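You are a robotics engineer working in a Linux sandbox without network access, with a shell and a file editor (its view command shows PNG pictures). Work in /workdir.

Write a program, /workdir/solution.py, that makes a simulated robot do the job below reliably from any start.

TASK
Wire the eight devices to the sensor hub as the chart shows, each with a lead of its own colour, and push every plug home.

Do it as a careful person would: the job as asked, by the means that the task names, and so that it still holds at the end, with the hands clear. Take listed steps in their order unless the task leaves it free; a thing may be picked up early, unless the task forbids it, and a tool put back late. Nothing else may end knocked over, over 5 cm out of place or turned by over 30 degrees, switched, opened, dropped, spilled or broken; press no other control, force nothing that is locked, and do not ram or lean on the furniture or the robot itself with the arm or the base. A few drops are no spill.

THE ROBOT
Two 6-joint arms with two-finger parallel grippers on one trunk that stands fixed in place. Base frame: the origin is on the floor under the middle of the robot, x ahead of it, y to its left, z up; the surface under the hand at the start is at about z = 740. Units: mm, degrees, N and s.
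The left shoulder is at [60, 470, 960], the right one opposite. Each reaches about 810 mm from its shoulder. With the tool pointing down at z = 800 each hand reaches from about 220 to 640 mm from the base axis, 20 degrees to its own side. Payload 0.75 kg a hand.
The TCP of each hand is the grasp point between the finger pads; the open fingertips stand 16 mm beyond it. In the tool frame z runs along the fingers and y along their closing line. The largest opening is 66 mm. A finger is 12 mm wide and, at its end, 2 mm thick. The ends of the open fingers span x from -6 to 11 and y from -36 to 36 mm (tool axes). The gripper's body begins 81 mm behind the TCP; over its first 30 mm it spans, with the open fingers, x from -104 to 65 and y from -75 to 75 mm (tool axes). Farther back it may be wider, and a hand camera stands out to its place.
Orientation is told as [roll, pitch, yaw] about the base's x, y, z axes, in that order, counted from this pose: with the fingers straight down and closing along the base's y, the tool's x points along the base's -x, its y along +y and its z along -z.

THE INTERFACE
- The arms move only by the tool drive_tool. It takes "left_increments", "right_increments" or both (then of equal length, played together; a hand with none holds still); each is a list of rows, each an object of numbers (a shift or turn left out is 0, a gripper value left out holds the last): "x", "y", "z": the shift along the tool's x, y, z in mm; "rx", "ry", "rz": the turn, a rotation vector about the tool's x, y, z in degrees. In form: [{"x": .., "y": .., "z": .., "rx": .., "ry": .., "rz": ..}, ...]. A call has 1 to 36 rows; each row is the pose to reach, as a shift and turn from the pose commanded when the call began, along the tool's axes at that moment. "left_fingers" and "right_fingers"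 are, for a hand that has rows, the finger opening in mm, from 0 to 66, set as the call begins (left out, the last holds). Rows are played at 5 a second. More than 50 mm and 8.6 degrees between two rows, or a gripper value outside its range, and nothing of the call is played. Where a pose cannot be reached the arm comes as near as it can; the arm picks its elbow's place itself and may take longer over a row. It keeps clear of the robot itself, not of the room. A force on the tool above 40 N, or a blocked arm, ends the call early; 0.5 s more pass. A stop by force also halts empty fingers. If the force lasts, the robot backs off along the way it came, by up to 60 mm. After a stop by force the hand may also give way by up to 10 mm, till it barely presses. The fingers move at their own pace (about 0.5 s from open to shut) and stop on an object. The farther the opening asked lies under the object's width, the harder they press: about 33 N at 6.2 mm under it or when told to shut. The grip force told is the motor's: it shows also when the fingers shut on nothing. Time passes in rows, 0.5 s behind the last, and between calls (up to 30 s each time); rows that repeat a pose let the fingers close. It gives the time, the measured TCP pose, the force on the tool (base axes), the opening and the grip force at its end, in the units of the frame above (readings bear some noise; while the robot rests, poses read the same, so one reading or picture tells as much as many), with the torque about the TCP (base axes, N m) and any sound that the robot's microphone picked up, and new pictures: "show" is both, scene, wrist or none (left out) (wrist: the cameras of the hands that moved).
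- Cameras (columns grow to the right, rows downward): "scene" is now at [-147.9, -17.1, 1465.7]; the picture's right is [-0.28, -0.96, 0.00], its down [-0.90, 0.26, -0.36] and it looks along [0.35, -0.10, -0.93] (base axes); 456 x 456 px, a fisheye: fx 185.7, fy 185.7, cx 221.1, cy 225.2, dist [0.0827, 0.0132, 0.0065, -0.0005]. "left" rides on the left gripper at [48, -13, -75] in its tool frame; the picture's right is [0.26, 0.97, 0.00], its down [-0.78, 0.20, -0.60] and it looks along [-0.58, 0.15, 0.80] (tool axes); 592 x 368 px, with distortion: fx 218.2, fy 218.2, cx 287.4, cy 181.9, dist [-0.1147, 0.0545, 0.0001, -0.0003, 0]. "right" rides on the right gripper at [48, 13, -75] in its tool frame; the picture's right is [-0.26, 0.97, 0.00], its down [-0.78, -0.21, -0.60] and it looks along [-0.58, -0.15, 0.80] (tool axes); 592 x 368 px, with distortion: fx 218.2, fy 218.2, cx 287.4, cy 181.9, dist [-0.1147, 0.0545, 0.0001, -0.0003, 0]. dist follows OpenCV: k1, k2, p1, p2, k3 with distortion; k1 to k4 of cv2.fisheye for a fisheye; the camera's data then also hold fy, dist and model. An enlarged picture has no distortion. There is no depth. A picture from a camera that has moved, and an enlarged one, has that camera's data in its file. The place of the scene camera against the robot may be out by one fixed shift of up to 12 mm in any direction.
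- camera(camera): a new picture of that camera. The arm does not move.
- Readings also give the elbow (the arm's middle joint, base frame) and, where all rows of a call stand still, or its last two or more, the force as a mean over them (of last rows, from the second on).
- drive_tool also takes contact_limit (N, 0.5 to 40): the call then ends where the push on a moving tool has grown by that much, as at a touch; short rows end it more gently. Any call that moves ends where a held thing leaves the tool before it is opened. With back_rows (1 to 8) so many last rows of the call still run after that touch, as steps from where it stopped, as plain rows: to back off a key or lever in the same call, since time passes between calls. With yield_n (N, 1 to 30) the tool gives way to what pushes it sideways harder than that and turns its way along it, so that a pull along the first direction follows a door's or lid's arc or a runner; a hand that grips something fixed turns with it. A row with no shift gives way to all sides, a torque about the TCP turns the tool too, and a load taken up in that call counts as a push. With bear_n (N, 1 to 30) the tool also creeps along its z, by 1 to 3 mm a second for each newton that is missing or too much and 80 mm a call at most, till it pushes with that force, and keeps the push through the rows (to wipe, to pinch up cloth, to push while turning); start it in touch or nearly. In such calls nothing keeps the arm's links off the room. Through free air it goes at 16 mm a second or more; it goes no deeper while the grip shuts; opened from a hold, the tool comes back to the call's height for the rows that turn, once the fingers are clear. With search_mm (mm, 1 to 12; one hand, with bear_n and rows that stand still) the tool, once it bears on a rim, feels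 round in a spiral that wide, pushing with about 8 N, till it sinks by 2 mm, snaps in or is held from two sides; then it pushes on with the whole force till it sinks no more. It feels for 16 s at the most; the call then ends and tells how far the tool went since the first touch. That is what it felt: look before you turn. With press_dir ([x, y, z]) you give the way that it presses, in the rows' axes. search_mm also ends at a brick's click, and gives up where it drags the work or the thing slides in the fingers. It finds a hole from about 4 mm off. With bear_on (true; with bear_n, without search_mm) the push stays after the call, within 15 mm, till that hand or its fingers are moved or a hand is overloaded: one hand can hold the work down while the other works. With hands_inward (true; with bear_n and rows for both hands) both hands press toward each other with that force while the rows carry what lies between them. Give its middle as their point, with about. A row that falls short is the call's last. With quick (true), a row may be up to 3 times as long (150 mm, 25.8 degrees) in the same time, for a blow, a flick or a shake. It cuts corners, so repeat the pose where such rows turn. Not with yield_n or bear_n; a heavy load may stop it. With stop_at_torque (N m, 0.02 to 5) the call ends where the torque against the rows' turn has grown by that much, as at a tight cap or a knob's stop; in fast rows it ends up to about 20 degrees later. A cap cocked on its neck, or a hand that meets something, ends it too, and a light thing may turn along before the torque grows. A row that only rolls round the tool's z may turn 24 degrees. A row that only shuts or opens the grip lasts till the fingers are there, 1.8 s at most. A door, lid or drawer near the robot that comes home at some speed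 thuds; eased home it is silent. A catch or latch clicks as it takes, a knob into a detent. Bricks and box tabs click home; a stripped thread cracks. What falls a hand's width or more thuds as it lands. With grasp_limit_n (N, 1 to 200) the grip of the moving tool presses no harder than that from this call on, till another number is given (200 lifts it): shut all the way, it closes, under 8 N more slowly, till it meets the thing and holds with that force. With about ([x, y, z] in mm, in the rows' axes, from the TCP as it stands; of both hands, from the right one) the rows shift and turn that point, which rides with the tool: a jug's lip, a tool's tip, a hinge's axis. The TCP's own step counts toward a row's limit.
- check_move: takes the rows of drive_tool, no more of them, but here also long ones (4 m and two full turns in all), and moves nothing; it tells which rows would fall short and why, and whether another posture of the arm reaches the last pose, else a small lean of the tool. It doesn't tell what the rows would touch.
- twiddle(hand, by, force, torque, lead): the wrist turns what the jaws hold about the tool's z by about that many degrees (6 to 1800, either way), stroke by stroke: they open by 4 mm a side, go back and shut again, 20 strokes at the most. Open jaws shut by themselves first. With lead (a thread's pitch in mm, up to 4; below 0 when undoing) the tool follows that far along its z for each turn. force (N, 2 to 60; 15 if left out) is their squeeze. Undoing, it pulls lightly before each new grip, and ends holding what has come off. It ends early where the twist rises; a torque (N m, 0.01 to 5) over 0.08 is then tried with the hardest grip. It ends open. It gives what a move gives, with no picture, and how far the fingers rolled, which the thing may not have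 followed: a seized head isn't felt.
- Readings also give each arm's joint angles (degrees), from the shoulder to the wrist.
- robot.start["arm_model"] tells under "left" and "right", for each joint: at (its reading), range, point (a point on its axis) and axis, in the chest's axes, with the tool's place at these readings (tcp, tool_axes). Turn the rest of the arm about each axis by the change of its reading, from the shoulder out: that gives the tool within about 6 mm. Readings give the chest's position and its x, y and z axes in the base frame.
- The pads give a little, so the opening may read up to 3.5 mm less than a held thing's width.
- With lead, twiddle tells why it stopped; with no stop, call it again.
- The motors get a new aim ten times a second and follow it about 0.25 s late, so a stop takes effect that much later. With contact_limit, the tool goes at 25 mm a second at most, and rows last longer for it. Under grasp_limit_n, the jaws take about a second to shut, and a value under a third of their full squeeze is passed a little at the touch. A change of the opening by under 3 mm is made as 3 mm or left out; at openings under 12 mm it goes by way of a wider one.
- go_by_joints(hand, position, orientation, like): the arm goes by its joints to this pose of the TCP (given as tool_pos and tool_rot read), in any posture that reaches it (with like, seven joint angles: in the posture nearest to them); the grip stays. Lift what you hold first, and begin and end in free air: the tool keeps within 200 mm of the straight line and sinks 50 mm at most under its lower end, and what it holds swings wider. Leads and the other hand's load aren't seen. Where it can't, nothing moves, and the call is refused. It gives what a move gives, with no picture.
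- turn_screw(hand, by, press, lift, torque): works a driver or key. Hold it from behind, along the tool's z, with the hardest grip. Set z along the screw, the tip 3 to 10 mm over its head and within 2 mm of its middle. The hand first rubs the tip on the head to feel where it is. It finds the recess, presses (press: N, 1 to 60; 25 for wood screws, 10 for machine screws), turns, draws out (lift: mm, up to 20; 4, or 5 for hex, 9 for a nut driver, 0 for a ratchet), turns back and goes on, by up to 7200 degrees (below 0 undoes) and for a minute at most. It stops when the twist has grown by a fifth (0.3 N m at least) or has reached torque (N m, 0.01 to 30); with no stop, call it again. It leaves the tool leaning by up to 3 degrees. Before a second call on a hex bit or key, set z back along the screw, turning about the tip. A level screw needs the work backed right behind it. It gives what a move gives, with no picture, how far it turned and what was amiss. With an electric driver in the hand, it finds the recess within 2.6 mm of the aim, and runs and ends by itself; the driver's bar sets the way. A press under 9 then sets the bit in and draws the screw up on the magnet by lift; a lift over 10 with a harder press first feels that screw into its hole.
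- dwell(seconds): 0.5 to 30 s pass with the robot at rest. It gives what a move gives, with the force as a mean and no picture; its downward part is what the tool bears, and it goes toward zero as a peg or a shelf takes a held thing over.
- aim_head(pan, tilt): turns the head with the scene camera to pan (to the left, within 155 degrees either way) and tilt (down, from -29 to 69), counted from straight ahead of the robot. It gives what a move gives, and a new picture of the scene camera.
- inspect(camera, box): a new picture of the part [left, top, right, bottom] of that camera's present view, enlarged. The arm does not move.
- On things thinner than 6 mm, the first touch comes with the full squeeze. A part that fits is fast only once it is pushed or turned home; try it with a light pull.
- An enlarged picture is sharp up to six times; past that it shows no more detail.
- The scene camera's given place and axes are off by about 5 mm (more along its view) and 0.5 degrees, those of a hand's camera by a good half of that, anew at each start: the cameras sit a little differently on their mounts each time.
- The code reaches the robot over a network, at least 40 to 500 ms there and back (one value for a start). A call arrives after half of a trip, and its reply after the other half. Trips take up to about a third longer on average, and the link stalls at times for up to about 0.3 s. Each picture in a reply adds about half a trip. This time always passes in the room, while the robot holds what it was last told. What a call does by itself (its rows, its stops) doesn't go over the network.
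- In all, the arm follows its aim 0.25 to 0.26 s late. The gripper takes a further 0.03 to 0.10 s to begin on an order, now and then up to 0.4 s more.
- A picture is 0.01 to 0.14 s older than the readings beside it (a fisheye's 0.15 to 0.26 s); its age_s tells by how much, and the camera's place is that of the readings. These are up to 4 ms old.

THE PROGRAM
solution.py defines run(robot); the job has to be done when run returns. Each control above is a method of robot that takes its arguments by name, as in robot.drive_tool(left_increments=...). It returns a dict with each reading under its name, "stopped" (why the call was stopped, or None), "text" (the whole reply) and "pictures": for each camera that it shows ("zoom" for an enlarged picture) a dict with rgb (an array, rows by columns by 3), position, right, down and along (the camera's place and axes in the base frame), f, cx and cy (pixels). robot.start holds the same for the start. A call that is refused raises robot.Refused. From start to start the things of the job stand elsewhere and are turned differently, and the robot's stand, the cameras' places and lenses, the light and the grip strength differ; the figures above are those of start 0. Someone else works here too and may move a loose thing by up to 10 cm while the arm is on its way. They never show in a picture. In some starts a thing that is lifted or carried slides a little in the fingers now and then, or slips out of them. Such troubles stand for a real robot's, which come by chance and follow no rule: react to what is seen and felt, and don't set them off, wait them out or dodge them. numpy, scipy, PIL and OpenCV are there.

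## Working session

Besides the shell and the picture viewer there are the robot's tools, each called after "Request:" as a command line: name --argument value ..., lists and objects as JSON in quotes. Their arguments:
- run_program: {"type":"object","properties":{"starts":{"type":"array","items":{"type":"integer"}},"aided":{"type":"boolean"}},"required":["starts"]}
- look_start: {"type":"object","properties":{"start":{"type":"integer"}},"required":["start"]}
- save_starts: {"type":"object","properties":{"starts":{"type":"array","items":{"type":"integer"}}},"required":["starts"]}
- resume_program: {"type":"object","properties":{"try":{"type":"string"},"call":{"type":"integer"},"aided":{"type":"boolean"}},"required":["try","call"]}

Start 0 reads:
clock: 0.0
left_tool_pos: [321.2, 147.9, 1044.8]
left_tool_rot: [1.0, 0.8, -0.2]
left_ft_force: [-0.5, -0.3, -0.5]
left_moment: [-0.02, 0.03, -0.01]
left_gripper_width: 66.0
left_grasp_force: 0.0
left_joint angles: [51.0, 11.7, 0.0, 77.7, 0.0, 91.9, 50.7]
left_elbow: [134.9, 376.9, 1241.8]
right_tool_pos: [329.4, -126.1, 997.2]
right_tool_rot: [-1.0, 0.7, 0.2]
right_ft_force: [0.4, 0.1, -0.1]
right_moment: [0.01, 0.01, 0.01]
right_gripper_width: 66.0
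right_grasp_force: 0.1
right_joint angles: [51.9, 16.6, 0.0, 79.8, 0.0, 84.8, 51.7]
right_elbow: [148.1, -357.0, 1229.9]
chest position: [0.0, -0.0, 960.1]
chest axes: [[1.0, -0.0002, 0.0], [0.0002, 1.0, 0.0], [0.0, 0.0, 1.0]]
head pan, tilt: [-16.1, 68.8]
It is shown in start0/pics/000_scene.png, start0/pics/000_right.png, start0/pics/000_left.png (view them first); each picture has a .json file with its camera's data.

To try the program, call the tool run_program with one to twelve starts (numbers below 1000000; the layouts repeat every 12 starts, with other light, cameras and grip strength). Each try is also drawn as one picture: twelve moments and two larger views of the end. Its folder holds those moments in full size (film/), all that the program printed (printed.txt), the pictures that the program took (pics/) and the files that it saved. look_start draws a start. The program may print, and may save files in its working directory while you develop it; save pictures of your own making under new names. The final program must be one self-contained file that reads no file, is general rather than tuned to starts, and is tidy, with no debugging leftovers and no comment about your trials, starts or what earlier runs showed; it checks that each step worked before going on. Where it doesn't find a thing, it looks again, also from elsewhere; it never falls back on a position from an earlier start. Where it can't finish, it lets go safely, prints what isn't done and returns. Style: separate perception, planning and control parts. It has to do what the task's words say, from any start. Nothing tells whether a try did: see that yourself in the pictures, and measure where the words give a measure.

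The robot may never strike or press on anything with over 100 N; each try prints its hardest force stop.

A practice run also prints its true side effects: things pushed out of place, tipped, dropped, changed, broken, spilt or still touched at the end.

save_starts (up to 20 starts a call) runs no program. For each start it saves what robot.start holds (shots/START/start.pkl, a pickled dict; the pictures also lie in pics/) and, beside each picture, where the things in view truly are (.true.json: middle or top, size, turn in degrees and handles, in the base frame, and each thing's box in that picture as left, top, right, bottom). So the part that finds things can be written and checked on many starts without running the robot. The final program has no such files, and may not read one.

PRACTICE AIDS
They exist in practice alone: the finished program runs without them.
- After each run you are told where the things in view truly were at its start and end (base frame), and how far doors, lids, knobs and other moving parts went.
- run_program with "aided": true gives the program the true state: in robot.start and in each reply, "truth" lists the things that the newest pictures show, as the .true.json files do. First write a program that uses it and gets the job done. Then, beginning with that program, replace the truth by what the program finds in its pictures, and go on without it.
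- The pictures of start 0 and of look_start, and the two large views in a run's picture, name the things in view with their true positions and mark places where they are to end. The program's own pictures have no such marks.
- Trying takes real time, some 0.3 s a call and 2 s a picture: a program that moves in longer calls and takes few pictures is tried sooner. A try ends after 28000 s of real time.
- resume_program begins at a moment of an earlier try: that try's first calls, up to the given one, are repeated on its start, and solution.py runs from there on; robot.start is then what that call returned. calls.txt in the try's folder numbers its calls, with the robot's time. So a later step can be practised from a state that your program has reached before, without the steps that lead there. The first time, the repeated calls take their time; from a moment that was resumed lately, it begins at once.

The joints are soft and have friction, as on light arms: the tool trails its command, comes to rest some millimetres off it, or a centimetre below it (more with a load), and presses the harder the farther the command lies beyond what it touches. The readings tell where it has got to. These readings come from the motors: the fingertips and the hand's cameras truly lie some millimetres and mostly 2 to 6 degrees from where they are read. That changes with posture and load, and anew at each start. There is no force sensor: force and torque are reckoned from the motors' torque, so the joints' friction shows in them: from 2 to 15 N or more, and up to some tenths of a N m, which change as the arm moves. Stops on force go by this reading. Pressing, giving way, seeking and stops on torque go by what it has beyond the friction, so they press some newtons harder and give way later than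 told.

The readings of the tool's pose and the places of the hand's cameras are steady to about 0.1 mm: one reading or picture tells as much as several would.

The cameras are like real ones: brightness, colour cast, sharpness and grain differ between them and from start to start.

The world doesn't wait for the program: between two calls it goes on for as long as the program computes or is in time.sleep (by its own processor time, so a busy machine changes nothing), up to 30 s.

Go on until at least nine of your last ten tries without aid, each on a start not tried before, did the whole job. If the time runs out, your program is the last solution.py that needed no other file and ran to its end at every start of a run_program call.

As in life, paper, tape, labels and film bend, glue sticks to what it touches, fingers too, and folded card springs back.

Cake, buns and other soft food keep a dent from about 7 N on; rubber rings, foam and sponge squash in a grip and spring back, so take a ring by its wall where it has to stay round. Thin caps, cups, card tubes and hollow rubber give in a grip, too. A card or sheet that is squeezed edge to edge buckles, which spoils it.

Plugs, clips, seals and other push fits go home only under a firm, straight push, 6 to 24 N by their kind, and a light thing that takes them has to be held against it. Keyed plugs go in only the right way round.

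```bash
cd /workdir; ls -laR . | head -50; cat start0/pics/*.json; nproc; free -g; python3 -V; pip list 2>/dev/null
```

```text
.:
total 16
drwxr-xr-x  4 agent agent 4096 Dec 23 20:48 .
drwxr-xr-x 22 root  root  4096 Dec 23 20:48 ..
drwxr-xr-x  2 agent agent 4096 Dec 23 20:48 pics
drwxr-xr-x  3 agent agent 4096 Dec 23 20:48 start0

./pics:
total 8
drwxr-xr-x 2 agent agent 4096 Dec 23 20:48 .
drwxr-xr-x 4 agent agent 4096 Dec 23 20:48 ..

./start0:
total 12
drwxr-xr-x 3 agent agent 4096 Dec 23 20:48 .
drwxr-xr-x 4 agent agent 4096 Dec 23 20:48 ..
drwxr-xr-x 2 agent agent 4096 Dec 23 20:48 pics

./start0/pics:
total 868
drwxr-xr-x 2 agent agent   4096 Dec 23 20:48 .
drwxr-xr-x 3 agent agent   4096 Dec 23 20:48 ..
-rw-r--r-- 1 agent agent    273 Jan  1  1970 000_left.json
-rw-r--r-- 1 agent agent 288247 Jan  1  1970 000_left.png
-rw-r--r-- 1 agent agent    277 Jan  1  1970 000_right.json
-rw-r--r-- 1 agent agent 287636 Jan  1  1970 000_right.png
-rw-r--r-- 1 agent agent    271 Jan  1  1970 000_scene.json
-rw-r--r-- 1 agent agent 286204 Jan  1  1970 000_scene.png
{"position": [274.2, 133.5, 1119.6], "right": [-0.2522, 0.9675, 0.0214], "down": [0.7844, 0.1914, 0.59], "along": [0.5666, 0.1657, -0.8071], "f": 218.2, "cx": 287.4, "cy": 181.9, "fy": 218.2, "dist": [-0.1147, 0.0545, 0.0001, -0.0003, 0], "model": "radial", "age_s": 0.105}{"position": [282.0, -112.4, 1073.4], "right": [0.2519, 0.9676, -0.0183], "down": [0.783, -0.1926, 0.5915], "along": [0.5689, -0.1633, -0.8061], "f": 218.2, "cx": 287.4, "cy": 181.9, "fy": 218.2, "dist": [-0.1147, 0.0545, 0.0001, -0.0003, 0], "model": "radial", "age_s": 0.085}{"position": [-147.9, -17.1, 1465.7], "right": [-0.2783, -0.9605, 0.0], "down": [-0.8952, 0.2594, -0.3624], "along": [0.348, -0.1008, -0.932], "f": 185.7, "cx": 221.1, "cy":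 225.2, "fy": 185.7, "dist": [0.0827, 0.0132, 0.0065, -0.0005], "model": "fisheye", "age_s": 0.22}2
               total        used        free      shared  buff/cache   available
Mem:               3           0           3           0           0           3
Swap:              0           0           0
Python 3.13.15
```

View /workdir/start0/pics/000_scene.png

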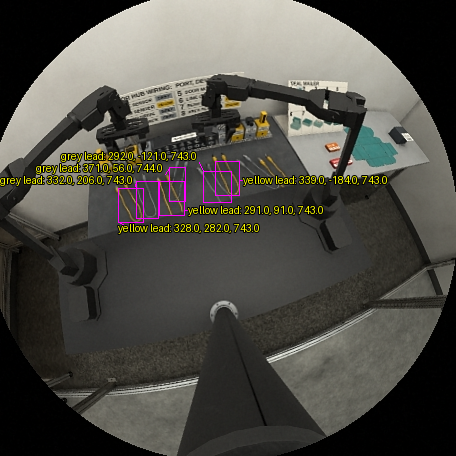

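View /workdir/start0/pics/000_left.png

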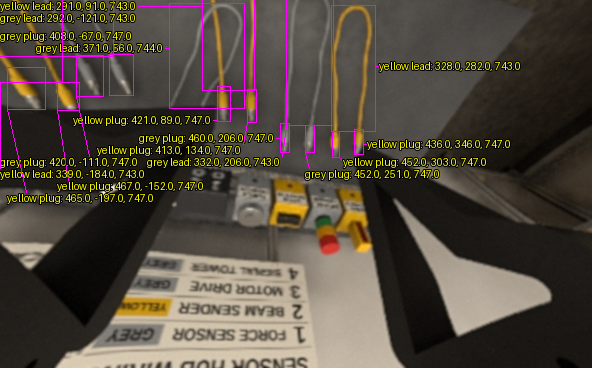

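View /workdir/start0/pics/000_right.png

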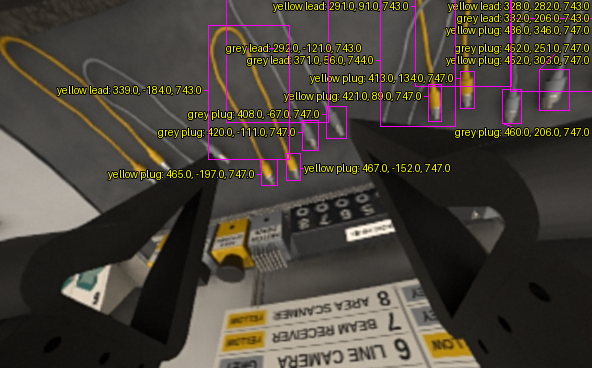

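Request:
save_starts --starts '[0,1,2,3,4,5,6,7,8,9,10,11]'

```text
shots/0: start.pkl, pics/000_scene.true.json, pics/000_right.true.json, pics/000_left.true.json
shots/1: start.pkl, pics/000_scene.true.json, pics/000_right.true.json, pics/000_left.true.json
shots/2: start.pkl, pics/000_scene.true.json, pics/000_right.true.json, pics/000_left.true.json
shots/3: start.pkl, pics/000_scene.true.json, pics/000_right.true.json, pics/000_left.true.json
shots/4: start.pkl, pics/000_scene.true.json, pics/000_right.true.json, pics/000_left.true.json
shots/5: start.pkl, pics/000_scene.true.json, pics/000_right.true.json, pics/000_left.true.json
shots/6: start.pkl, pics/000_scene.true.json, pics/000_right.true.json, pics/000_left.true.json
shots/7: start.pkl, pics/000_scene.true.json, pics/000_right.true.json, pics/000_left.true.json
shots/8: start.pkl, pics/000_scene.true.json, pics/000_right.true.json, pics/000_left.true.json
shots/9: start.pkl, pics/000_scene.true.json, pics/000_right.true.json, pics/000_left.true.json
shots/10: start.pkl, pics/000_scene.true.json, pics/000_right.true.json, pics/000_left.true.json
shots/11: start.pkl, pics/000_scene.true.json, pics/000_right.true.json, pics/000_left.true.json
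```

Request:
look_start --start 1

```text
clock: 0.0
left_tool_pos: [265.0, 116.3, 1069.3]
left_tool_rot: [1.0, 0.7, -0.3]
left_ft_force: [0.7, 0.0, -0.8]
left_moment: [0.01, -0.01, -0.01]
left_gripper_width: 66.0
left_grasp_force: 0.0
left_joint angles: [59.8, 10.7, 0.0, 74.6, 0.2, 96.0, 59.5]
left_elbow: [116.9, 370.9, 1244.1]
right_tool_pos: [263.9, -117.2, 1080.8]
right_tool_rot: [-1.0, 0.7, 0.3]
right_ft_force: [-0.1, 0.4, 0.6]
right_moment: [0.01, -0.02, -0.02]
right_gripper_width: 66.0
right_grasp_force: 0.1
right_joint angles: [59.9, 10.7, 0.0, 72.3, 0.1, 98.3, 59.5]
right_elbow: [117.1, -370.9, 1244.1]
chest position: [0.3, 0.0, 959.9]
chest axes: [[1.0, -0.0002, 0.0], [0.0002, 1.0, 0.0], [0.0, 0.0, 1.0]]
head pan, tilt: [3.0, 51.4]
pictures: runs/002_start1/pics/000_scene.png, runs/002_start1/pics/000_right.png, runs/002_start1/pics/000_left.png
```

```bash
cd /workdir; ls -R shots/0 runs; for f in shots/0/pics/*.true.json; do echo $f; cat $f; echo; done; python3 -c "
import pickle
d=pickle.load(open('shots/0/start.pkl','rb'))
for k,v in d.items():
    if k=='pictures':
        for c,p in v.items(): print(c,{a:(b if a!='rgb' else b.shape) for a,b in p.items()})
    else: print(k,v)
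"; python3 -c "
import cv2,numpy,scipy,PIL;print(cv2.__version__,numpy.__version__,scipy.__version__,PIL.__version__)"; python3 -c "help('modules')" 2>/dev/null | head -100; fc-list | head; which gcc g++ cc clang
```

```text
runs:
002_start1

runs/002_start1:
pics

runs/002_start1/pics:
000_left.json
000_left.png
000_right.json
000_right.png
000_scene.json
000_scene.png

shots/0:
pics
start.pkl

shots/0/pics:
000_left.json
000_left.png
000_left.true.json
000_right.json
000_right.png
000_right.true.json
000_scene.json
000_scene.png
000_scene.true.json
shots/0/pics/000_left.true.json
{"time_s": 0.0, "things": [{"name": "yellow lead", "centre": [328.0, 282.0, 743.0], "corners": [[428.0, 295.0, 747.0], [412.0, 338.0, 747.0], [243.0, 268.0, 742.0], [255.0, 239.0, 742.0]], "top_z": 747.0, "box": [331, 5, 375, 131]}, {"name": "yellow plug", "centre": [436.0, 346.0, 747.0], "size": [15.0, 15.0, 55.0], "yaw": -70.0, "tilt": 91, "foot_top_z": [739.0, 755.0], "box": [354, 129, 363, 154]}, {"name": "yellow plug", "centre": [452.0, 303.0, 747.0], "size": [15.0, 15.0, 55.0], "yaw": -70.0, "tilt": 91, "foot_top_z": [740.0, 755.0], "box": [332, 131, 339, 157]}, {"name": "grey lead", "centre": [332.0, 206.0, 743.0], "corners": [[435.0, 201.0, 747.0], [427.0, 246.0, 747.0], [246.0, 209.0, 742.0], [252.0, 172.0, 742.0]], "top_z": 747.0, "box": [286, -11, 333, 125]}, {"name": "grey plug", "centre": [452.0, 251.0, 747.0], "size": [15.0, 15.0, 55.0], "yaw": -80.0, "tilt": 91, "foot_top_z": [739.0, 755.0], "box": [305, 125, 314, 152]}, {"name": "grey plug", "centre": [460.0, 206.0, 747.0], "size": [15.0, 15.0, 55.0], "yaw": -80.0, "tilt": 91, "foot_top_z": [740.0, 755.0], "box": [280, 123, 289, 152]}, {"name": "yellow lead", "centre": [291.0, 91.0, 743.0], "corners": [[395.0, 85.0, 747.0], [388.0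, 130.0, 747.0], [202.0, 94.0, 742.0], [208.0, 65.0, 742.0]], "top_z": 747.0, "box": [202, -114, 254, 90]}, {"name": "yellow plug", "centre": [413.0, 134.0, 747.0], "size": [15.0, 15.0, 55.0], "yaw": -81.0, "tilt": 91, "foot_top_z": [739.0, 755.0], "box": [247, 89, 256, 122]}, {"name": "yellow plug", "centre": [421.0, 89.0, 747.0], "size": [15.0, 15.0, 55.0], "yaw": -81.0, "tilt": 91, "foot_top_z": [740.0, 755.0], "box": [217, 86, 230, 121]}, {"name": "grey lead", "centre": [371.0, 56.0, 744.0], "corners": [[471.0, 40.0, 747.0], [300.0, 101.0, 743.0], [289.0, 68.0, 746.0], [454.0, -1.0, 747.0]], "top_z": 747.0, "box": [169, 3, 244, 108]}, {"name": "grey lead", "centre": [292.0, -121.0, 743.0], "corners": [[395.0, -116.0, 747.0], [384.0, -75.0, 747.0], [206.0, -126.0, 742.0], [209.0, -159.0, 742.0]], "top_z": 747.0, "box": [-591, -832, 113, 56]}, {"name": "grey plug", "centre": [408.0, -67.0, 747.0], "size": [15.0, 15.0, 55.0], "yaw": -73.0, "tilt": 91, "foot_top_z": [739.0, 755.0], "box": [109, 54, 133, 95]}, {"name": "grey plug", "centre": [420.0, -111.0, 747.0], "size": [15.0, 15.0, 55.0], "yaw": -80.0, "tilt": 91, "foot_top_z": [740.0, 755.0], "box": [76, 55, 103, 96]}, {"name": "yellow lead", "centre": [339.0, -184.0, 743.0], "corners": [[440.0, -199.0, 747.0], [441.0, -154.0, 747.0], [252.0, -170.0, 742.0], [259.0, -206.0, 742.0]], "top_z": 747.0, "box": [-543, -560, 62, 82]}, {"name": "yellow plug", "centre": [467.0, -152.0, 747.0], "size": [15.0, 15.0, 55.0], "yaw": -85.0, "tilt": 91, "foot_top_z": [739.0, 755.0], "box": [57, 82, 79, 110]}, {"name": "yellow plug", "centre": [465.0, -197.0, 747.0], "size": [15.0, 15.0, 55.0], "yaw": -86.0, "tilt": 91, "foot_top_z": [740.0, 755.0], "box": [7, 67, 45, 109]}]}
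shots/0/pics/000_right.true.json
{"time_s": 0.0, "things": [{"name": "yellow lead", "centre": [328.0, 282.0, 743.0], "corners": [[428.0, 295.0, 747.0], [412.0, 338.0, 747.0], [243.0, 268.0, 742.0], [255.0, 239.0, 742.0]], "top_z": 747.0, "box": [607, -529, 1110, 55]}, {"name": "yellow plug", "centre": [436.0, 346.0, 747.0], "size": [15.0, 15.0, 55.0], "yaw": -70.0, "tilt": 91, "foot_top_z": [739.0, 755.0], "box": [675, -5, 754, 61]}, {"name": "yellow plug", "centre": [452.0, 303.0, 747.0], "size": [15.0, 15.0, 55.0], "yaw": -70.0, "tilt": 91, "foot_top_z": [740.0, 755.0], "box": [598, 48, 638, 94]}, {"name": "grey lead", "centre": [332.0, 206.0, 743.0], "corners": [[435.0, 201.0, 747.0], [427.0, 246.0, 747.0], [246.0, 209.0, 742.0], [252.0, 172.0, 742.0]], "top_z": 747.0, "box": [510, -250, 729, 91]}, {"name": "grey plug", "centre": [452.0, 251.0, 747.0], "size": [15.0, 15.0, 55.0], "yaw": -80.0, "tilt": 91, "foot_top_z": [739.0, 755.0], "box": [539, 69, 569, 110]}, {"name": "grey plug", "centre": [460.0, 206.0, 747.0], "size": [15.0, 15.0, 55.0], "yaw": -80.0, "tilt": 91, "foot_top_z": [740.0, 755.0], "box": [502, 89, 521, 123]}, {"name": "yellow lead", "centre": [291.0, 91.0, 743.0], "corners": [[395.0, 85.0, 747.0], [388.0, 130.0, 747.0], [202.0, 94.0, 742.0], [208.0, 65.0, 742.0]], "top_z": 747.0, "box": [415, -191, 511, 86]}, {"name": "yellow plug", "centre": [413.0, 134.0, 747.0], "size": [15.0, 15.0, 55.0], "yaw": -81.0, "tilt": 91, "foot_top_z": [739.0, 755.0], "box": [460, 71, 474, 108]}, {"name": "yellow plug", "centre": [421.0, 89.0, 747.0], "size": [15.0, 15.0, 55.0], "yaw": -81.0, "tilt": 91, "foot_top_z": [740.0, 755.0], "box": [428, 84, 441, 121]}, {"name": "grey lead", "centre": [371.0, 56.0, 744.0], "corners": [[471.0, 40.0, 747.0], [300.0, 101.0, 743.0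], [289.0, 68.0, 746.0], [454.0, -1.0, 747.0]], "top_z": 747.0, "box": [380, -10, 455, 126]}, {"name": "grey lead", "centre": [292.0, -121.0, 743.0], "corners": [[395.0, -116.0, 747.0], [384.0, -75.0, 747.0], [206.0, -126.0, 742.0], [209.0, -159.0, 742.0]], "top_z": 747.0, "box": [226, -30, 328, 122]}, {"name": "grey plug", "centre": [408.0, -67.0, 747.0], "size": [15.0, 15.0, 55.0], "yaw": -73.0, "tilt": 91, "foot_top_z": [739.0, 755.0], "box": [326, 106, 346, 138]}, {"name": "grey plug", "centre": [420.0, -111.0, 747.0], "size": [15.0, 15.0, 55.0], "yaw": -80.0, "tilt": 91, "foot_top_z": [740.0, 755.0], "box": [302, 120, 318, 150]}, {"name": "yellow lead", "centre": [339.0, -184.0, 743.0], "corners": [[440.0, -199.0, 747.0], [441.0, -154.0, 747.0], [252.0, -170.0, 742.0], [259.0, -206.0, 742.0]], "top_z": 747.0, "box": [208, 25, 289, 159]}, {"name": "yellow plug", "centre": [467.0, -152.0, 747.0], "size": [15.0, 15.0, 55.0], "yaw": -85.0, "tilt": 91, "foot_top_z": [739.0, 755.0], "box": [286, 153, 300, 180]}, {"name": "yellow plug", "centre": [465.0, -197.0, 747.0], "size": [15.0, 15.0, 55.0], "yaw": -86.0, "tilt": 91, "foot_top_z": [740.0, 755.0], "box": [261, 159, 277, 185]}]}
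shots/0/pics/000_scene.true.json
{"time_s": 0.0, "things": [{"name": "yellow lead", "centre": [328.0, 282.0, 743.0], "corners": [[428.0, 295.0, 747.0], [412.0, 338.0, 747.0], [243.0, 268.0, 742.0], [255.0, 239.0, 742.0]], "top_z": 747.0, "box": [118, 188, 143, 222]}, {"name": "yellow plug", "centre": [436.0, 346.0, 747.0], "size": [15.0, 15.0, 55.0], "yaw": -70.0, "tilt": 91, "foot_top_z": [739.0, 755.0]}, {"name": "yellow plug", "centre": [452.0, 303.0, 747.0], "size": [15.0, 15.0, 55.0], "yaw": -70.0, "tilt": 91, "foot_top_z": [740.0, 755.0]}, {"name": "grey lead", "centre": [332.0, 206.0, 743.0], "corners": [[435.0, 201.0, 747.0], [427.0, 246.0, 747.0], [246.0, 209.0, 742.0], [252.0, 172.0, 742.0]], "top_z": 747.0, "box": [136, 181, 158, 218]}, {"name": "grey plug", "centre": [452.0, 251.0, 747.0], "size": [15.0, 15.0, 55.0], "yaw": -80.0, "tilt": 91, "foot_top_z": [739.0, 755.0]}, {"name": "grey plug", "centre": [460.0, 206.0, 747.0], "size": [15.0, 15.0, 55.0], "yaw": -80.0, "tilt": 91, "foot_top_z": [740.0, 755.0]}, {"name": "yellow lead", "centre": [291.0, 91.0, 743.0], "corners": [[395.0, 85.0, 747.0], [388.0, 130.0, 747.0], [202.0, 94.0, 742.0], [208.0, 65.0, 742.0]], "top_z": 747.0, "box": [159, 181, 184, 215]}, {"name": "yellow plug", "centre": [413.0, 134.0, 747.0], "size": [15.0, 15.0, 55.0], "yaw": -81.0, "tilt": 91, "foot_top_z": [739.0, 755.0]}, {"name": "yellow plug", "centre": [421.0, 89.0, 747.0], "size": [15.0, 15.0, 55.0], "yaw": -81.0, "tilt": 91, "foot_top_z": [740.0, 755.0]}, {"name": "grey lead", "centre": [371.0, 56.0, 744.0], "corners": [[471.0, 40.0, 747.0], [300.0, 101.0, 743.0], [289.0, 68.0, 746.0], [454.0, -1.0, 747.0]], "top_z": 747.0, "box": [169, 167, 185, 201]}, {"name": "grey lead", "centre": [292.0, -121.0, 743.0], "corners": [[395.0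, -116.0, 747.0], [384.0, -75.0, 747.0], [206.0, -126.0, 742.0], [209.0, -159.0, 742.0]], "top_z": 747.0, "box": [203, 171, 231, 202]}, {"name": "grey plug", "centre": [408.0, -67.0, 747.0], "size": [15.0, 15.0, 55.0], "yaw": -73.0, "tilt": 91, "foot_top_z": [739.0, 755.0]}, {"name": "grey plug", "centre": [420.0, -111.0, 747.0], "size": [15.0, 15.0, 55.0], "yaw": -80.0, "tilt": 91, "foot_top_z": [740.0, 755.0]}, {"name": "yellow lead", "centre": [339.0, -184.0, 743.0], "corners": [[440.0, -199.0, 747.0], [441.0, -154.0, 747.0], [252.0, -170.0, 742.0], [259.0, -206.0, 742.0]], "top_z": 747.0, "box": [215, 161, 239, 195]}, {"name": "yellow plug", "centre": [467.0, -152.0, 747.0], "size": [15.0, 15.0, 55.0], "yaw": -85.0, "tilt": 91, "foot_top_z": [739.0, 755.0]}, {"name": "yellow plug", "centre": [465.0, -197.0, 747.0], "size": [15.0, 15.0, 55.0], "yaw": -86.0, "tilt": 91, "foot_top_z": [740.0, 755.0]}]}
stopped None
text clock: 0.0
left_tool_pos: [321.2, 147.9, 1044.8]
left_tool_rot: [1.0, 0.8, -0.2]
left_ft_force: [-0.5, -0.3, -0.5]
left_moment: [-0.02, 0.03, -0.01]
left_gripper_width: 66.0
left_grasp_force: 0.0
left_joint angles: [51.0, 11.7, 0.0, 77.7, 0.0, 91.9, 50.7]
left_elbow: [134.9, 376.9, 1241.8]
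right_tool_pos: [329.4, -126.1, 997.2]
right_tool_rot: [-1.0, 0.7, 0.2]
right_ft_force: [0.4, 0.1, -0.1]
right_moment: [0.01, 0.01, 0.01]
right_gripper_width: 66.0
right_grasp_force: 0.1
right_joint angles: [51.9, 16.6, 0.0, 79.8, 0.0, 84.8, 51.7]
right_elbow: [148.1, -357.0, 1229.9]
chest position: [0.0, -0.0, 960.1]
chest axes: [[1.0, -0.0002, 0.0], [0.0002, 1.0, 0.0], [0.0, 0.0, 1.0]]
head pan, tilt: [-16.1, 68.8]
clock 0.0
left_tool_pos [321.2, 147.9, 1044.8]
left_tool_rot [1.0, 0.8, -0.2]
left_ft_force [-0.5, -0.3, -0.5]
left_moment [-0.02, 0.03, -0.01]
left_gripper_width 66.0
left_grasp_force 0.0
left_joint angles [51.0, 11.7, 0.0, 77.7, 0.0, 91.9, 50.7]
left_elbow [134.9, 376.9, 1241.8]
right_tool_pos [329.4, -126.1, 997.2]
right_tool_rot [-1.0, 0.7, 0.2]
right_ft_force [0.4, 0.1, -0.1]
right_moment [0.01, 0.01, 0.01]
right_gripper_width 66.0
right_grasp_force 0.1
right_joint angles [51.9, 16.6, 0.0, 79.8, 0.0, 84.8, 51.7]
right_elbow [148.1, -357.0, 1229.9]
chest position [0.0, -0.0, 960.1]
chest axes [[1.0, -0.0002, 0.0], [0.0002, 1.0, 0.0], [0.0, 0.0, 1.0]]
head pan, tilt [-16.1, 68.8]
scene {'position': array([-147.9,  -17.1, 1465.7]), 'right': array([-0.2783, -0.9605,  0.    ]), 'down': array([-0.8952,  0.2594, -0.3624]), 'along': array([ 0.348 , -0.1008, -0.932 ]), 'f': 185.7, 'cx': 221.1, 'cy': 225.2, 'fy': 185.7, 'dist': array([ 0.0827,  0.0132,  0.0065, -0.0005]), 'model': 'fisheye', 'age_s': 0.22, 'rgb': (456, 456, 3)}
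right {'position': array([ 282. , -112.4, 1073.4]), 'right': array([ 0.2519,  0.9676, -0.0183]), 'down': array([ 0.783 , -0.1926,  0.5915]), 'along': array([ 0.5689, -0.1633, -0.8061]), 'f': 218.2, 'cx': 287.4, 'cy': 181.9, 'fy': 218.2, 'dist': array([-1.147e-01,  5.450e-02,  1.000e-04, -3.000e-04,  0.000e+00]), 'model': 'radial', 'age_s': 0.085, 'rgb': (368, 592, 3)}
left {'position': array([ 274.2,  133.5, 1119.6]), 'right': array([-0.2522,  0.9675,  0.0214]), 'down': array([0.7844, 0.1914, 0.59  ]), 'along': array([ 0.5666,  0.1657, -0.8071]), 'f': 218.2, 'cx': 287.4, 'cy': 181.9, 'fy': 218.2, 'dist': array([-1.147e-01,  5.450e-02,  1.000e-04, -3.000e-04,  0.000e+00]), 'model': 'radial', 'age_s': 0.105, 'rgb': (368, 592, 3)}
arm_model {'left': {'at': [50.95, 11.73, 0.0, 77.71, 0.03, 91.88, 50.68], 'range': [[-175.0, 175.0], [-104.0, 70.0], [0.0, 0.0], [2.0, 178.0], [-175.0, 175.0], [-105.0, 126.0], [-175.0, 175.0]], 'point': [[60.0, 470.0, -48.1], [60.0, 470.0, 0.0], [60.0, 470.0, 0.0], [135.2, 377.3, 281.6], [261.1, 222.0, 283.6], [324.1, 144.4, 284.6], [322.6, 146.2, 179.8]], 'axis': [[0.0, 0.0, -1.0], [0.7766, 0.63, 0.0], [0.0, 0.0, 0.0], [0.7766, 0.63, 0.0], [-0.6299, 0.7766, -0.0098], [0.7766, 0.63, -0.0005], [0.0148, -0.0176, 0.9997]], 'slides': [False, False, False, False, False, False, False], 'tcp': [321.2, 147.9, 84.9], 'tool_axes': [[-0.9999, 0.0038, 0.0141], [0.0041, 0.9998, 0.0175], [-0.0141, 0.0176, -0.9997]]}, 'right': {'at': [51.94, 16.65, 0.0, 79.75, -0.03, 84.8, 51.67], 'range': [[-175.0, 175.0], [-104.0, 70.0], [0.0, 0.0], [2.0, 178.0], [-175.0, 175.0], [-105.0, 126.0], [-175.0, 175.0]], 'point': [[60.0, -470.0, -48.0], [60.0, -470.0, 0.0], [60.0, -470.0, 0.0], [148.2, -357.4, 270.4], [270.7, -200.9, 248.1], [332.0, -122.7, 236.9], [330.6, -124.4, 132.2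]], 'axis': [[0.0, 0.0, 1.0], [-0.7874, 0.6165, 0.0], [0.0, 0.0, 0.0], [-0.7874, 0.6165, 0.0], [0.6126, 0.7825, -0.1115], [-0.7874, 0.6164, -0.0006], [-0.0125, -0.0169, -0.9998]], 'slides': [False, False, False, False, False, False, False], 'tcp': [329.5, -126.1, 37.2], 'tool_axes': [[-0.9999, -0.004, 0.0118], [-0.0042, 0.9998, -0.0169], [-0.0117, -0.0169, -0.9998]]}}
4.12.0 2.3.5 1.16.1 12.3.0

Please wait a moment while I gather a list of all available modules...

OpenGL              _stat               fcntl               readline
PIL                 _statistics         filecmp             reprlib
__future__          _string             fileinput           resource
__hello__           _strptime           fnmatch             rlcompleter
__phello__          _struct             fractions           robot_link
_abc                _suggestions        fsspec              runpy
_aix_support        _symtable           ftplib              sched
_android_support    _sysconfig          functools           scipy
_apple_support      _sysconfigdata__linux_x86_64-linux-gnu gc                  secrets
_ast                _testbuffer         genericpath         select
_asyncio            _testcapi           getopt              selectors
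_bisect             _testclinic         getpass             shelve
_blake2             _testclinic_limited gettext             shlex
_bz2                _testexternalinspection glfw                shutil
_codecs             _testimportmultiple glob                signal
_codecs_cn          _testinternalcapi   graphlib            site
_codecs_hk          _testlimitedcapi    grp                 smtplib
_codecs_iso2022     _testmultiphase     gzip                socket
_codecs_jp          _testsinglephase    hashlib             socketserver
_codecs_kr          _thread             heapq               sqlite3
_codecs_tw          _threading_local    hmac                sre_compile
_collections        _tokenize           html                sre_constants
_collections_abc    _tracemalloc        http                sre_parse
_colorize           _typing             idlelib             ssl
_compat_pickle      _uuid               imaplib             stat
_compression        _warnings           importlib           statistics
_contextvars        _weakref            importlib_resources string
_csv                _weakrefset         inspect             stringprep
_ctypes             _xxtestfuzz         io                  struct
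_ctypes_test        _zoneinfo           ipaddress           subprocess
_curses             abc                 itertools           symtable
_curses_panel       absl                json                sys
_datetime           antigravity         keyword             sysconfig
_dbm                argparse            linecache           syslog
_decimal            array               locale              tabnanny
_elementtree        ast                 logging             tarfile
_functools          asyncio             lzma                tempfile
_gdbm               atexit              mailbox             termios
_hashlib            base64              marshal             test
_heapq              bdb                 math                textwrap
_imp                binascii            mimetypes           this
_interpchannels     bisect              mmap                threading
_interpqueues       builtins            modulefinder        time
_interpreters       bz2                 mujoco              timeit
_io                 cProfile            multiprocessing     tkinter
_ios_support        calendar            netrc               token
_json               cmath               ntpath              tokenize
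_locale             cmd                 nturl2path          tomllib
_lsprof             code                numbers             trace
_lzma               codecs              numpy               traceback
_markupbase         codeop              opcode              tracemalloc
_md5                collections         operator            tty
_multibytecodec     colorsys            optparse            turtle
_multiprocessing    compileall          os                  turtledemo
_opcode             concurrent          pathlib             types
_opcode_metadata    configparser        pdb                 typing
_operator           contextlib          pickle              typing_extensions
_osx_support        contextvars         pickletools         unicodedata
_pickle             copy                pkgutil             unittest
_posixshmem         copyreg             platform            urllib
_posixsubprocess    csv                 plistlib            uuid
_py_abc             ctypes              poplib              venv
_pydatetime         curses              posix               warnings
_pydecimal          cv2                 posixpath           wave
_pyio               dataclasses         pprint              weakref
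_pylong             datetime            profile             webbrowser
_pyrepl             dbm                 pstats              wsgiref
_queue              decimal             pty                 xml
_random             difflib             pwd                 xmlrpc
_sha1               dis                 py_compile          xxlimited
_sha2               doctest             pyclbr              xxlimited_35
_sha3               email               pydoc               xxsubtype
_signal             encodings           pydoc_data          zipapp
_sitebuiltins       ensurepip           pyexpat             zipfile
_socket             enum                queue               zipimport
_sqlite3            errno               quopri              zipp
_sre                etils               random              zlib
_ssl                faulthandler        re                  zoneinfo

Enter any module name to get more help.  Or, type "modules spam" to search
for modules whose name or summary contain the string "spam".
bash: fc-list: command not found
which: no gcc in (/usr/local/sbin:/usr/local/bin:/usr/sbin:/usr/bin:/sbin:/bin)
which: no g++ in (/usr/local/sbin:/usr/local/bin:/usr/sbin:/usr/bin:/sbin:/bin)
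which: no cc in (/usr/local/sbin:/usr/local/bin:/usr/sbin:/usr/bin:/sbin:/bin)
which: no clang in (/usr/local/sbin:/usr/local/bin:/usr/sbin:/usr/bin:/sbin:/bin)
```

View /workdir/runs/002_start1/pics/000_scene.png

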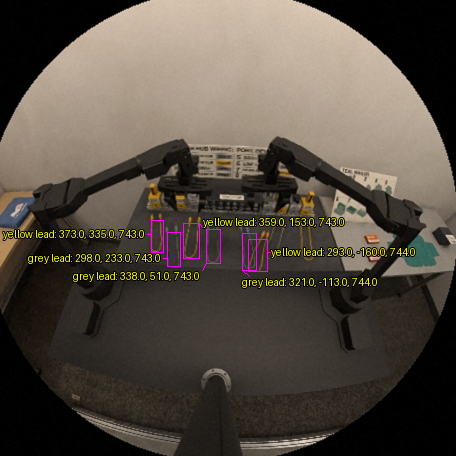

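```bash
mkdir -p /workdir/dev && cd /workdir && cat > dev/base.py <<'EOF'
import json, math, pickle, time
import numpy as np, cv2
from scipy.spatial.transform import Rotation as Rot
R0=np.diag([-1.,1,-1])
def rpy2R(r): return Rot.from_euler('xyz',r,degrees=True).as_matrix()@R0
def R2rpy(R): return Rot.from_matrix(R@R0).as_euler('xyz',degrees=True)
class Bot:
    def __init__(s,robot):
        s.r=robot; s.last=robot.start
        s.cmd={h:(np.array(robot.start[h+'_tool_pos'],float),rpy2R(robot.start[h+'_tool_rot'])) for h in('left','right')}
    def pose(s,h): return np.array(s.last[h+'_tool_pos'],float),rpy2R(s.last[h+'_tool_rot'])
    def rows(s,h,p,R,n):
        p0,Ra=s.cmd[h]
        d=Ra.T@(np.array(p,float)-p0); w=Rot.from_matrix(Ra.T@R).as_rotvec(degrees=True)
        return [dict(zip(('x','y','z','rx','ry','rz'),map(float,np.r_[d,w]*(i+1)/n))) for i in range(n)]
    def need(s,h,p,R,step=45,ang=8):
        p0,Ra=s.cmd[h]
        return max(1,math.ceil(np.linalg.norm(np.array(p)-p0)/step),math.ceil(np.degrees(Rot.from_matrix(Ra.T@R).magnitude())/ang))
    def move(s,step=45,hold=0,fingers={},opts={},**tg):
        n=max(s.need(h,*t,step=step) for h,t in tg.items())
        kw={}
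        for h,t in tg.items():
            rows=s.rows(h,*t,n); kw[h+'_increments']=rows+[rows[-1]]*hold
        for h,f in fingers.items(): kw[h+'_fingers']=f
        s.last=s.r.drive_tool(**kw,**opts)
        for h,t in tg.items(): s.cmd[h]=(np.array(t[0],float),t[1])
        return s.last
EOF
cat dev/base.py > solution.py; cat >> solution.py <<'EOF'
def run(robot):
    b=Bot(robot)
    print(robot.start.get('truth'))
    r=b.move(left=([300,330,1000],rpy2R([0,0,0])),right=([300,-330,1000],rpy2R([0,0,0])),hold=2,opts=dict(show='wrist'))
    print(r['text']); print(r.keys())
    r=robot.aim_head(pan=0,tilt=45)
    print(r['text'])
    for box in ([130,130,310,310],[140,170,230,260],[215,170,305,260],[183,170,259,246],[183,210,259,286]):
        r=robot.inspect(camera='scene',box=box)
        print(r['text']); print({k:(v if k!='rgb' else v.shape) for k,v in r['pictures']['zoom'].items()})
    print(r.get('truth'))
    for y in (200,60):
        r=b.move(left=([480,y,860],rpy2R([0,0,0])),right=([480,-y-80,860],rpy2R([0,0,0])),hold=2,opts=dict(show='wrist'))
        print(r['text'])
        print(r.get('truth'))
        for c in ('left','right'):
            r=robot.inspect(camera=c,box=[150,80,446,264])
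            print(r['text']); print({k:(v if k!='rgb' else v.shape) for k,v in r['pictures']['zoom'].items()})
EOF
```

```text
(no output)
```

Request:
run_program --starts '[0]' --aided true

```text
start 0: the program ran to its end; ended at 15 s after 13 calls; force stops 0; side effects: none; picture: runs/003_start0/film.png
truly, at the start (base frame, mm): yellow lead middle [328.0, 282.0, 743.0]; yellow plug middle [436.0, 346.0, 747.0], turned -70.0 degrees; yellow plug middle [452.0, 303.0, 747.0], turned -70.0 degrees; grey lead middle [332.0, 206.0, 743.0]; grey plug middle [452.0, 251.0, 747.0], turned -80.0 degrees; grey plug middle [460.0, 206.0, 747.0], turned -80.0 degrees; yellow lead middle [291.0, 91.0, 743.0]; yellow plug middle [413.0, 134.0, 747.0], turned -81.0 degrees; yellow plug middle [421.0, 89.0, 747.0], turned -81.0 degrees; grey lead middle [371.0, 56.0, 744.0]; grey lead middle [292.0, -121.0, 743.0]; grey plug middle [408.0, -67.0, 747.0], turned -73.0 degrees; grey plug middle [420.0, -111.0, 747.0], turned -80.0 degrees; yellow lead middle [339.0, -184.0, 743.0]; yellow plug middle [467.0, -152.0, 747.0], turned -85.0 degrees; yellow plug middle [465.0, -197.0, 747.0], turned -86.0 degrees
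truly, at the end (base frame, mm): yellow lead middle [328.0, 282.0, 743.0]; yellow plug middle [436.0, 346.0, 747.0], turned -70.0 degrees; yellow plug middle [452.0, 303.0, 747.0], turned -70.0 degrees; grey lead middle [332.0, 206.0, 743.0]; grey plug middle [452.0, 251.0, 747.0], turned -80.0 degrees; grey plug middle [460.0, 206.0, 747.0], turned -80.0 degrees; yellow lead middle [291.0, 91.0, 743.0]; yellow plug middle [413.0, 134.0, 747.0], turned -81.0 degrees; yellow plug middle [421.0, 89.0, 747.0], turned -81.0 degrees; grey lead middle [371.0, 56.0, 744.0]; grey plug middle [494.0, 31.0, 747.0], turned -111.0 degrees; grey plug middle [478.0, -11.0, 747.0], turned -114.0 degrees; grey lead middle [292.0, -121.0, 743.0]; grey plug middle [408.0, -67.0, 747.0], turned -73.0 degrees; grey plug middle [420.0, -111.0, 747.0], turned -80.0 degrees; yellow lead middle [339.0, -184.0, 743.0]
], [246.0, 209.0, 742.0], [252.0, 172.0, 742.0]], 'top_z': 747.0}, {'name': 'grey plug', 'centre': [452.0, 251.0, 747.0], 'size': [15.0, 15.0, 55.0], 'yaw': -80.0, 'tilt': 91, 'foot_top_z': [739.0, 755.0]}, {'name': 'grey plug', 'centre': [460.0, 206.0, 747.0], 'size': [15.0, 15.0, 55.0], 'yaw': -80.0, 'tilt': 91, 'foot_top_z': [740.0, 755.0]}, {'name': 'yellow lead', 'centre': [291.0, 91.0, 743.0], 'corners': [[395.0, 85.0, 747.0], [388.0, 130.0, 747.0], [202.0, 94.0, 742.0], [208.0, 65.0, 742.0]], 'top_z': 747.0}, {'name': 'yellow plug', 'centre': [413.0, 134.0, 747.0], 'size': [15.0, 15.0, 55.0], 'yaw': -81.0, 'tilt': 91, 'foot_top_z': [739.0, 755.0]}, {'name': 'yellow plug', 'centre': [421.0, 89.0, 747.0], 'size': [15.0, 15.0, 55.0], 'yaw': -81.0, 'tilt': 91, 'foot_top_z': [740.0, 755.0]}, {'name': 'grey lead', 'centre': [371.0, 56.0, 744.0], 'corners': [[471.0, 40.0, 747.0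], [300.0, 101.0, 743.0], [289.0, 68.0, 746.0], [454.0, -1.0, 747.0]], 'top_z': 747.0}, {'name': 'grey plug', 'centre': [494.0, 31.0, 747.0], 'size': [15.0, 15.0, 55.0], 'yaw': -111.0, 'tilt': 91, 'foot_top_z': [739.0, 756.0]}, {'name': 'grey plug', 'centre': [478.0, -11.0, 747.0], 'size': [15.0, 15.0, 55.0], 'yaw': -114.0, 'tilt': 91, 'foot_top_z': [738.0, 756.0]}, {'name': 'grey lead', 'centre': [292.0, -121.0, 743.0], 'corners': [[395.0, -116.0, 747.0], [384.0, -75.0, 747.0], [206.0, -126.0, 742.0], [209.0, -159.0, 742.0]], 'top_z': 747.0}, {'name': 'grey plug', 'centre': [408.0, -67.0, 747.0], 'size': [15.0, 15.0, 55.0], 'yaw': -73.0, 'tilt': 91, 'foot_top_z': [739.0, 755.0]}, {'name': 'grey plug', 'centre': [420.0, -111.0, 747.0], 'size': [15.0, 15.0, 55.0], 'yaw': -80.0, 'tilt': 91, 'foot_top_z': [740.0, 755.0]}, {'name': 'yellow lead', 'centre': [339.0, -184.0, 743.0], 'corners': [[440.0, -199.0, 747.0], [441.0, -154.0, 747.0], [252.0, -170.0, 742.0], [259.0, -206.0, 742.0]], 'top_z': 747.0}]
1.89 times; it has an f, cx and cy of its own
{'position': array([430.5,  47.3, 934.3]), 'right': array([-0.2513,  0.9679,  0.0022]), 'down': array([0.7795, 0.201 , 0.5932]), 'along': array([ 0.5738,  0.1508, -0.805 ]), 'f': 411.9, 'cx': 273.6, 'cy': 206.5, 'age_s': 0.088, 'rgb': (373, 592, 3)}
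1.89 times; it has an f, cx and cy of its own
{'position': array([ 430.7, -127.9,  936.8]), 'right': array([0.2525, 0.9676, 0.0067]), 'down': array([ 0.7782, -0.2072,  0.5928]), 'along': array([ 0.575 , -0.1445, -0.8053]), 'f': 411.9, 'cx': 273.6, 'cy': 206.5, 'age_s': 0.084, 'rgb': (373, 592, 3)}
```

```bash
cd /workdir; ls -R runs/003_start0; cat runs/003_start0/calls.txt; cut -c1-300 runs/003_start0/printed.txt | head -90
```

```text
runs/003_start0:
calls.txt
film
film.png
pics
printed.txt
solution.py

runs/003_start0/film:
00_0s.png
01_0s.png
02_4s.png
03_4s.png
04_4s.png
05_4s.png
06_10s.png
07_10s.png
08_10s.png
09_10s.png
10_15s.png
11_15s.png

runs/003_start0/pics:
000_left.json
000_left.png
000_right.json
000_right.png
000_scene.json
000_scene.png
001_left.json
001_left.png
001_right.json
001_right.png
002_scene.json
002_scene.png
003_zoom.json
003_zoom.png
004_zoom.json
004_zoom.png
005_zoom.json
005_zoom.png
006_zoom.json
006_zoom.png
007_zoom.json
007_zoom.png
008_left.json
008_left.png
008_right.json
008_right.png
010_zoom.json
010_zoom.png
011_zoom.json
011_zoom.png
012_left.json
012_left.png
012_right.json
012_right.png
013_zoom.json
013_zoom.png
014_zoom.json
014_zoom.png
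1 2.1 s drive_tool
2 4.2 s aim_head
3 4.7 s inspect
4 5.3 s inspect
5 5.8 s inspect
6 6.4 s inspect
7 7.0 s inspect
8 9.8 s drive_tool
9 10.5 s inspect
10 11.0 s inspect
11 13.3 s drive_tool
12 14.1 s inspect
13 14.6 s inspect
[{'name': 'yellow lead', 'centre': [328.0, 282.0, 743.0], 'corners': [[428.0, 295.0, 747.0], [412.0, 338.0, 747.0], [243.0, 268.0, 742.0], [255.0, 239.0, 742.0]], 'top_z': 747.0}, {'name': 'yellow plug', 'centre': [436.0, 346.0, 747.0], 'size': [15.0, 15.0, 55.0], 'yaw': -70.0, 'tilt': 91, 'foot_top
clock: 2.1
left_tool_pos: [303.7, 326.4, 1000.4]
left_tool_rot: [-0.2, 0.3, 0.2]
left_ft_force: [6.7, -5.1, 2.1]
left_mean force: [6.77, -4.75, 2.39]
left_moment: [0.09, 0.05, 0.1]
left_gripper_width: 66.0
left_grasp_force: 0.0
left_joint angles: [30.2, -13.0, 0.0, 115.6, 0.3, 77.6, 30.3]
left_elbow: [52.1, 474.9, 1266.1]
right_tool_pos: [301.0, -327.9, 998.4]
right_tool_rot: [0.3, 0.3, 0.3]
right_ft_force: [5.8, 5.0, 1.5]
right_mean force: [6.09, 4.37, 2.05]
right_moment: [-0.09, -0.02, -0.06]
right_gripper_width: 66.0
right_grasp_force: 0.0
right_joint angles: [30.2, -13.5, 0.0, 116.5, 0.5, 77.1, 29.7]
right_elbow: [49.1, -476.1, 1265.9]
left joints allow a turn about the tool's z of: [200.0, -140.0]
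right joints allow a turn about the tool's z of: [140.0, -200.0]
chest position: [0.0, -0.0, 960.1]
chest axes: [[1.0, 0.0, 0.0], [0.0, 1.0, 0.0], [0.0, 0.0, 1.0]]
head pan, tilt: [-16.1, 68.8]
dict_keys(['stopped', 'text', 'clock', 'left_tool_pos', 'left_tool_rot', 'left_ft_force', 'left_mean force', 'left_moment', 'left_gripper_width', 'left_grasp_force', 'left_joint angles', 'left_elbow', 'right_tool_pos', 'right_tool_rot', 'right_ft_force', 'right_mean force', 'right_moment', 'right_gr
clock: 4.2
left_tool_pos: [303.5, 326.5, 1000.2]
left_tool_rot: [-0.2, 0.3, 0.2]
left_ft_force: [7.4, -4.2, 2.2]
left_moment: [0.1, 0.07, 0.06]
left_gripper_width: 66.0
left_grasp_force: 0.0
left_joint angles: [30.2, -13.0, 0.0, 115.7, 0.4, 77.5, 30.3]
left_elbow: [52.1, 474.9, 1266.1]
right_tool_pos: [300.9, -328.1, 998.3]
right_tool_rot: [0.3, 0.3, 0.3]
right_ft_force: [5.8, 3.8, 2.1]
right_moment: [-0.09, -0.04, -0.04]
right_gripper_width: 66.0
right_grasp_force: 0.0
right_joint angles: [30.2, -13.6, 0.0, 116.5, 0.5, 77.1, 29.7]
right_elbow: [49.1, -476.1, 1265.9]
chest position: [0.0, -0.0, 960.1]
chest axes: [[1.0, 0.0, 0.0], [0.0, 1.0, 0.0], [0.0, 0.0, 1.0]]
head pan, tilt: [-0.1, 45.0]
2.22 times; it has an f, cx and cy of its own
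{'position': array([-1.1470e+02, -1.0000e-01,  1.4981e+03]), 'right': array([-9.e-04, -1.e+00,  0.e+00]), 'down': array([-7.070e-01,  7.000e-04, -7.072e-01]), 'along': array([ 7.072e-01, -7.000e-04, -7.070e-01]), 'f': 412.6, 'cx': 231.1, 'cy': 242.6, 'age_s': 0.223, 'rgb': (456, 456, 3)}
4.73 times; it has an f, cx and cy of its own
{'position': array([-1.1470e+02, -1.0000e-01,  1.4981e+03]), 'right': array([-9.e-04, -1.e+00,  0.e+00]), 'down': array([-7.070e-01,  7.000e-04, -7.072e-01]), 'along': array([ 7.072e-01, -7.000e-04, -7.070e-01]), 'f': 879.2, 'cx': 412.6, 'cy': 280.7, 'age_s': 0.206, 'rgb': (456, 456, 3)}
4.71 times; it has an f, cx and cy of its own
{'position': array([-1.1470e+02, -1.0000e-01,  1.4981e+03]), 'right': array([-9.e-04, -1.e+00,  0.e+00]), 'down': array([-7.070e-01,  7.000e-04, -7.072e-01]), 'along': array([ 7.072e-01, -7.000e-04, -7.070e-01]), 'f': 874.9, 'cx': 29.3, 'cy': 280.7, 'age_s': 0.195, 'rgb': (456, 456, 3)}
5.81 times; it has an f, cx and cy of its own
{'position': array([-1.1470e+02, -1.0000e-01,  1.4981e+03]), 'right': array([-9.e-04, -1.e+00,  0.e+00]), 'down': array([-7.070e-01,  7.000e-04, -7.072e-01]), 'along': array([ 7.072e-01, -7.000e-04, -7.070e-01]), 'f': 1078.9, 'cx': 228.5, 'cy': 332.4, 'age_s': 0.201, 'rgb': (456, 456, 3)}
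5.78 times; it has an f, cx and cy of its own
{'position': array([-1.1470e+02, -1.0000e-01,  1.4981e+03]), 'right': array([-9.e-04, -1.e+00,  0.e+00]), 'down': array([-7.070e-01,  7.000e-04, -7.072e-01]), 'along': array([ 7.072e-01, -7.000e-04, -7.070e-01]), 'f': 1072.5, 'cx': 228.5, 'cy': 89.8, 'age_s': 0.196, 'rgb': (456, 456, 3)}
[{'name': 'yellow lead', 'centre': [328.0, 282.0, 743.0], 'corners': [[428.0, 295.0, 747.0], [412.0, 338.0, 747.0], [243.0, 268.0, 742.0], [255.0, 239.0, 742.0]], 'top_z': 747.0}, {'name': 'yellow plug', 'centre': [436.0, 346.0, 747.0], 'size': [15.0, 15.0, 55.0], 'yaw': -70.0, 'tilt': 91, 'foot_top
clock: 9.8
left_tool_pos: [479.5, 203.2, 857.6]
left_tool_rot: [-0.2, 0.3, 0.1]
left_ft_force: [-11.5, 7.5, -0.6]
left_mean force: [-9.84, 6.95, -0.05]
left_moment: [-0.03, -0.1, -0.12]
left_gripper_width: 66.0
left_grasp_force: 0.0
left_joint angles: [32.3, 34.9, 0.0, 77.5, 0.4, 67.8, 32.2]
left_elbow: [246.1, 352.0, 1172.1]
right_tool_pos: [475.7, -276.4, 857.7]
right_tool_rot: [0.5, 0.3, 0.2]
right_ft_force: [-11.3, -4.6, 0.9]
right_mean force: [-9.18, -3.37, 0.69]
right_moment: [-0.09, 0.0, -0.03]
right_gripper_width: 66.0
right_grasp_force: 0.1
right_joint angles: [24.7, 28.0, 0.0, 89.7, 0.7, 62.4, 24.1]
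right_elbow: [235.9, -388.9, 1197.1]
left joints allow a turn about the tool's z of: [200.0, -140.0]
right joints allow a turn about the tool's z of: [150.0, -200.0]
chest position: [0.0, -0.0, 960.1]
chest axes: [[1.0, 0.0, 0.0], [0.0, 1.0, 0.0], [0.0, 0.0, 1.0]]
head pan, tilt: [-0.1, 45.0]
[{'name': 'yellow lead', 'centre': [328.0, 282.0, 743.0], 'corners': [[428.0, 295.0, 747.0], [412.0, 338.0, 747.0], [243.0, 268.0, 742.0], [255.0, 239.0, 742.0]], 'top_z': 747.0}, {'name': 'yellow plug', 'centre': [436.0, 346.0, 747.0], 'size': [15.0, 15.0, 55.0], 'yaw': -70.0, 'tilt': 91, 'foot_top
1.89 times; it has an f, cx and cy of its own
{'position': array([432.1, 190. , 932.5]), 'right': array([-0.2576,  0.9662, -0.0015]), 'down': array([0.7781, 0.2084, 0.5925]), 'along': array([ 0.5728,  0.1515, -0.8055]), 'f': 411.9, 'cx': 273.6, 'cy': 206.5, 'age_s': 0.103, 'rgb': (373, 592, 3)}
1.89 times; it has an f, cx and cy of its own
{'position': array([ 428.2, -264.4,  934. ]), 'right': array([0.2522, 0.9677, 0.0088]), 'down': array([ 0.7787, -0.2084,  0.5917]), 'along': array([ 0.5744, -0.1424, -0.8061]), 'f': 411.9, 'cx': 273.6, 'cy': 206.5, 'age_s': 0.099, 'rgb': (373, 592, 3)}
clock: 13.3
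left_tool_pos: [478.3, 60.2, 859.5]
left_tool_rot: [0.0, 0.3, -0.3]
left_ft_force: [-17.2, 17.0, -1.5]
```

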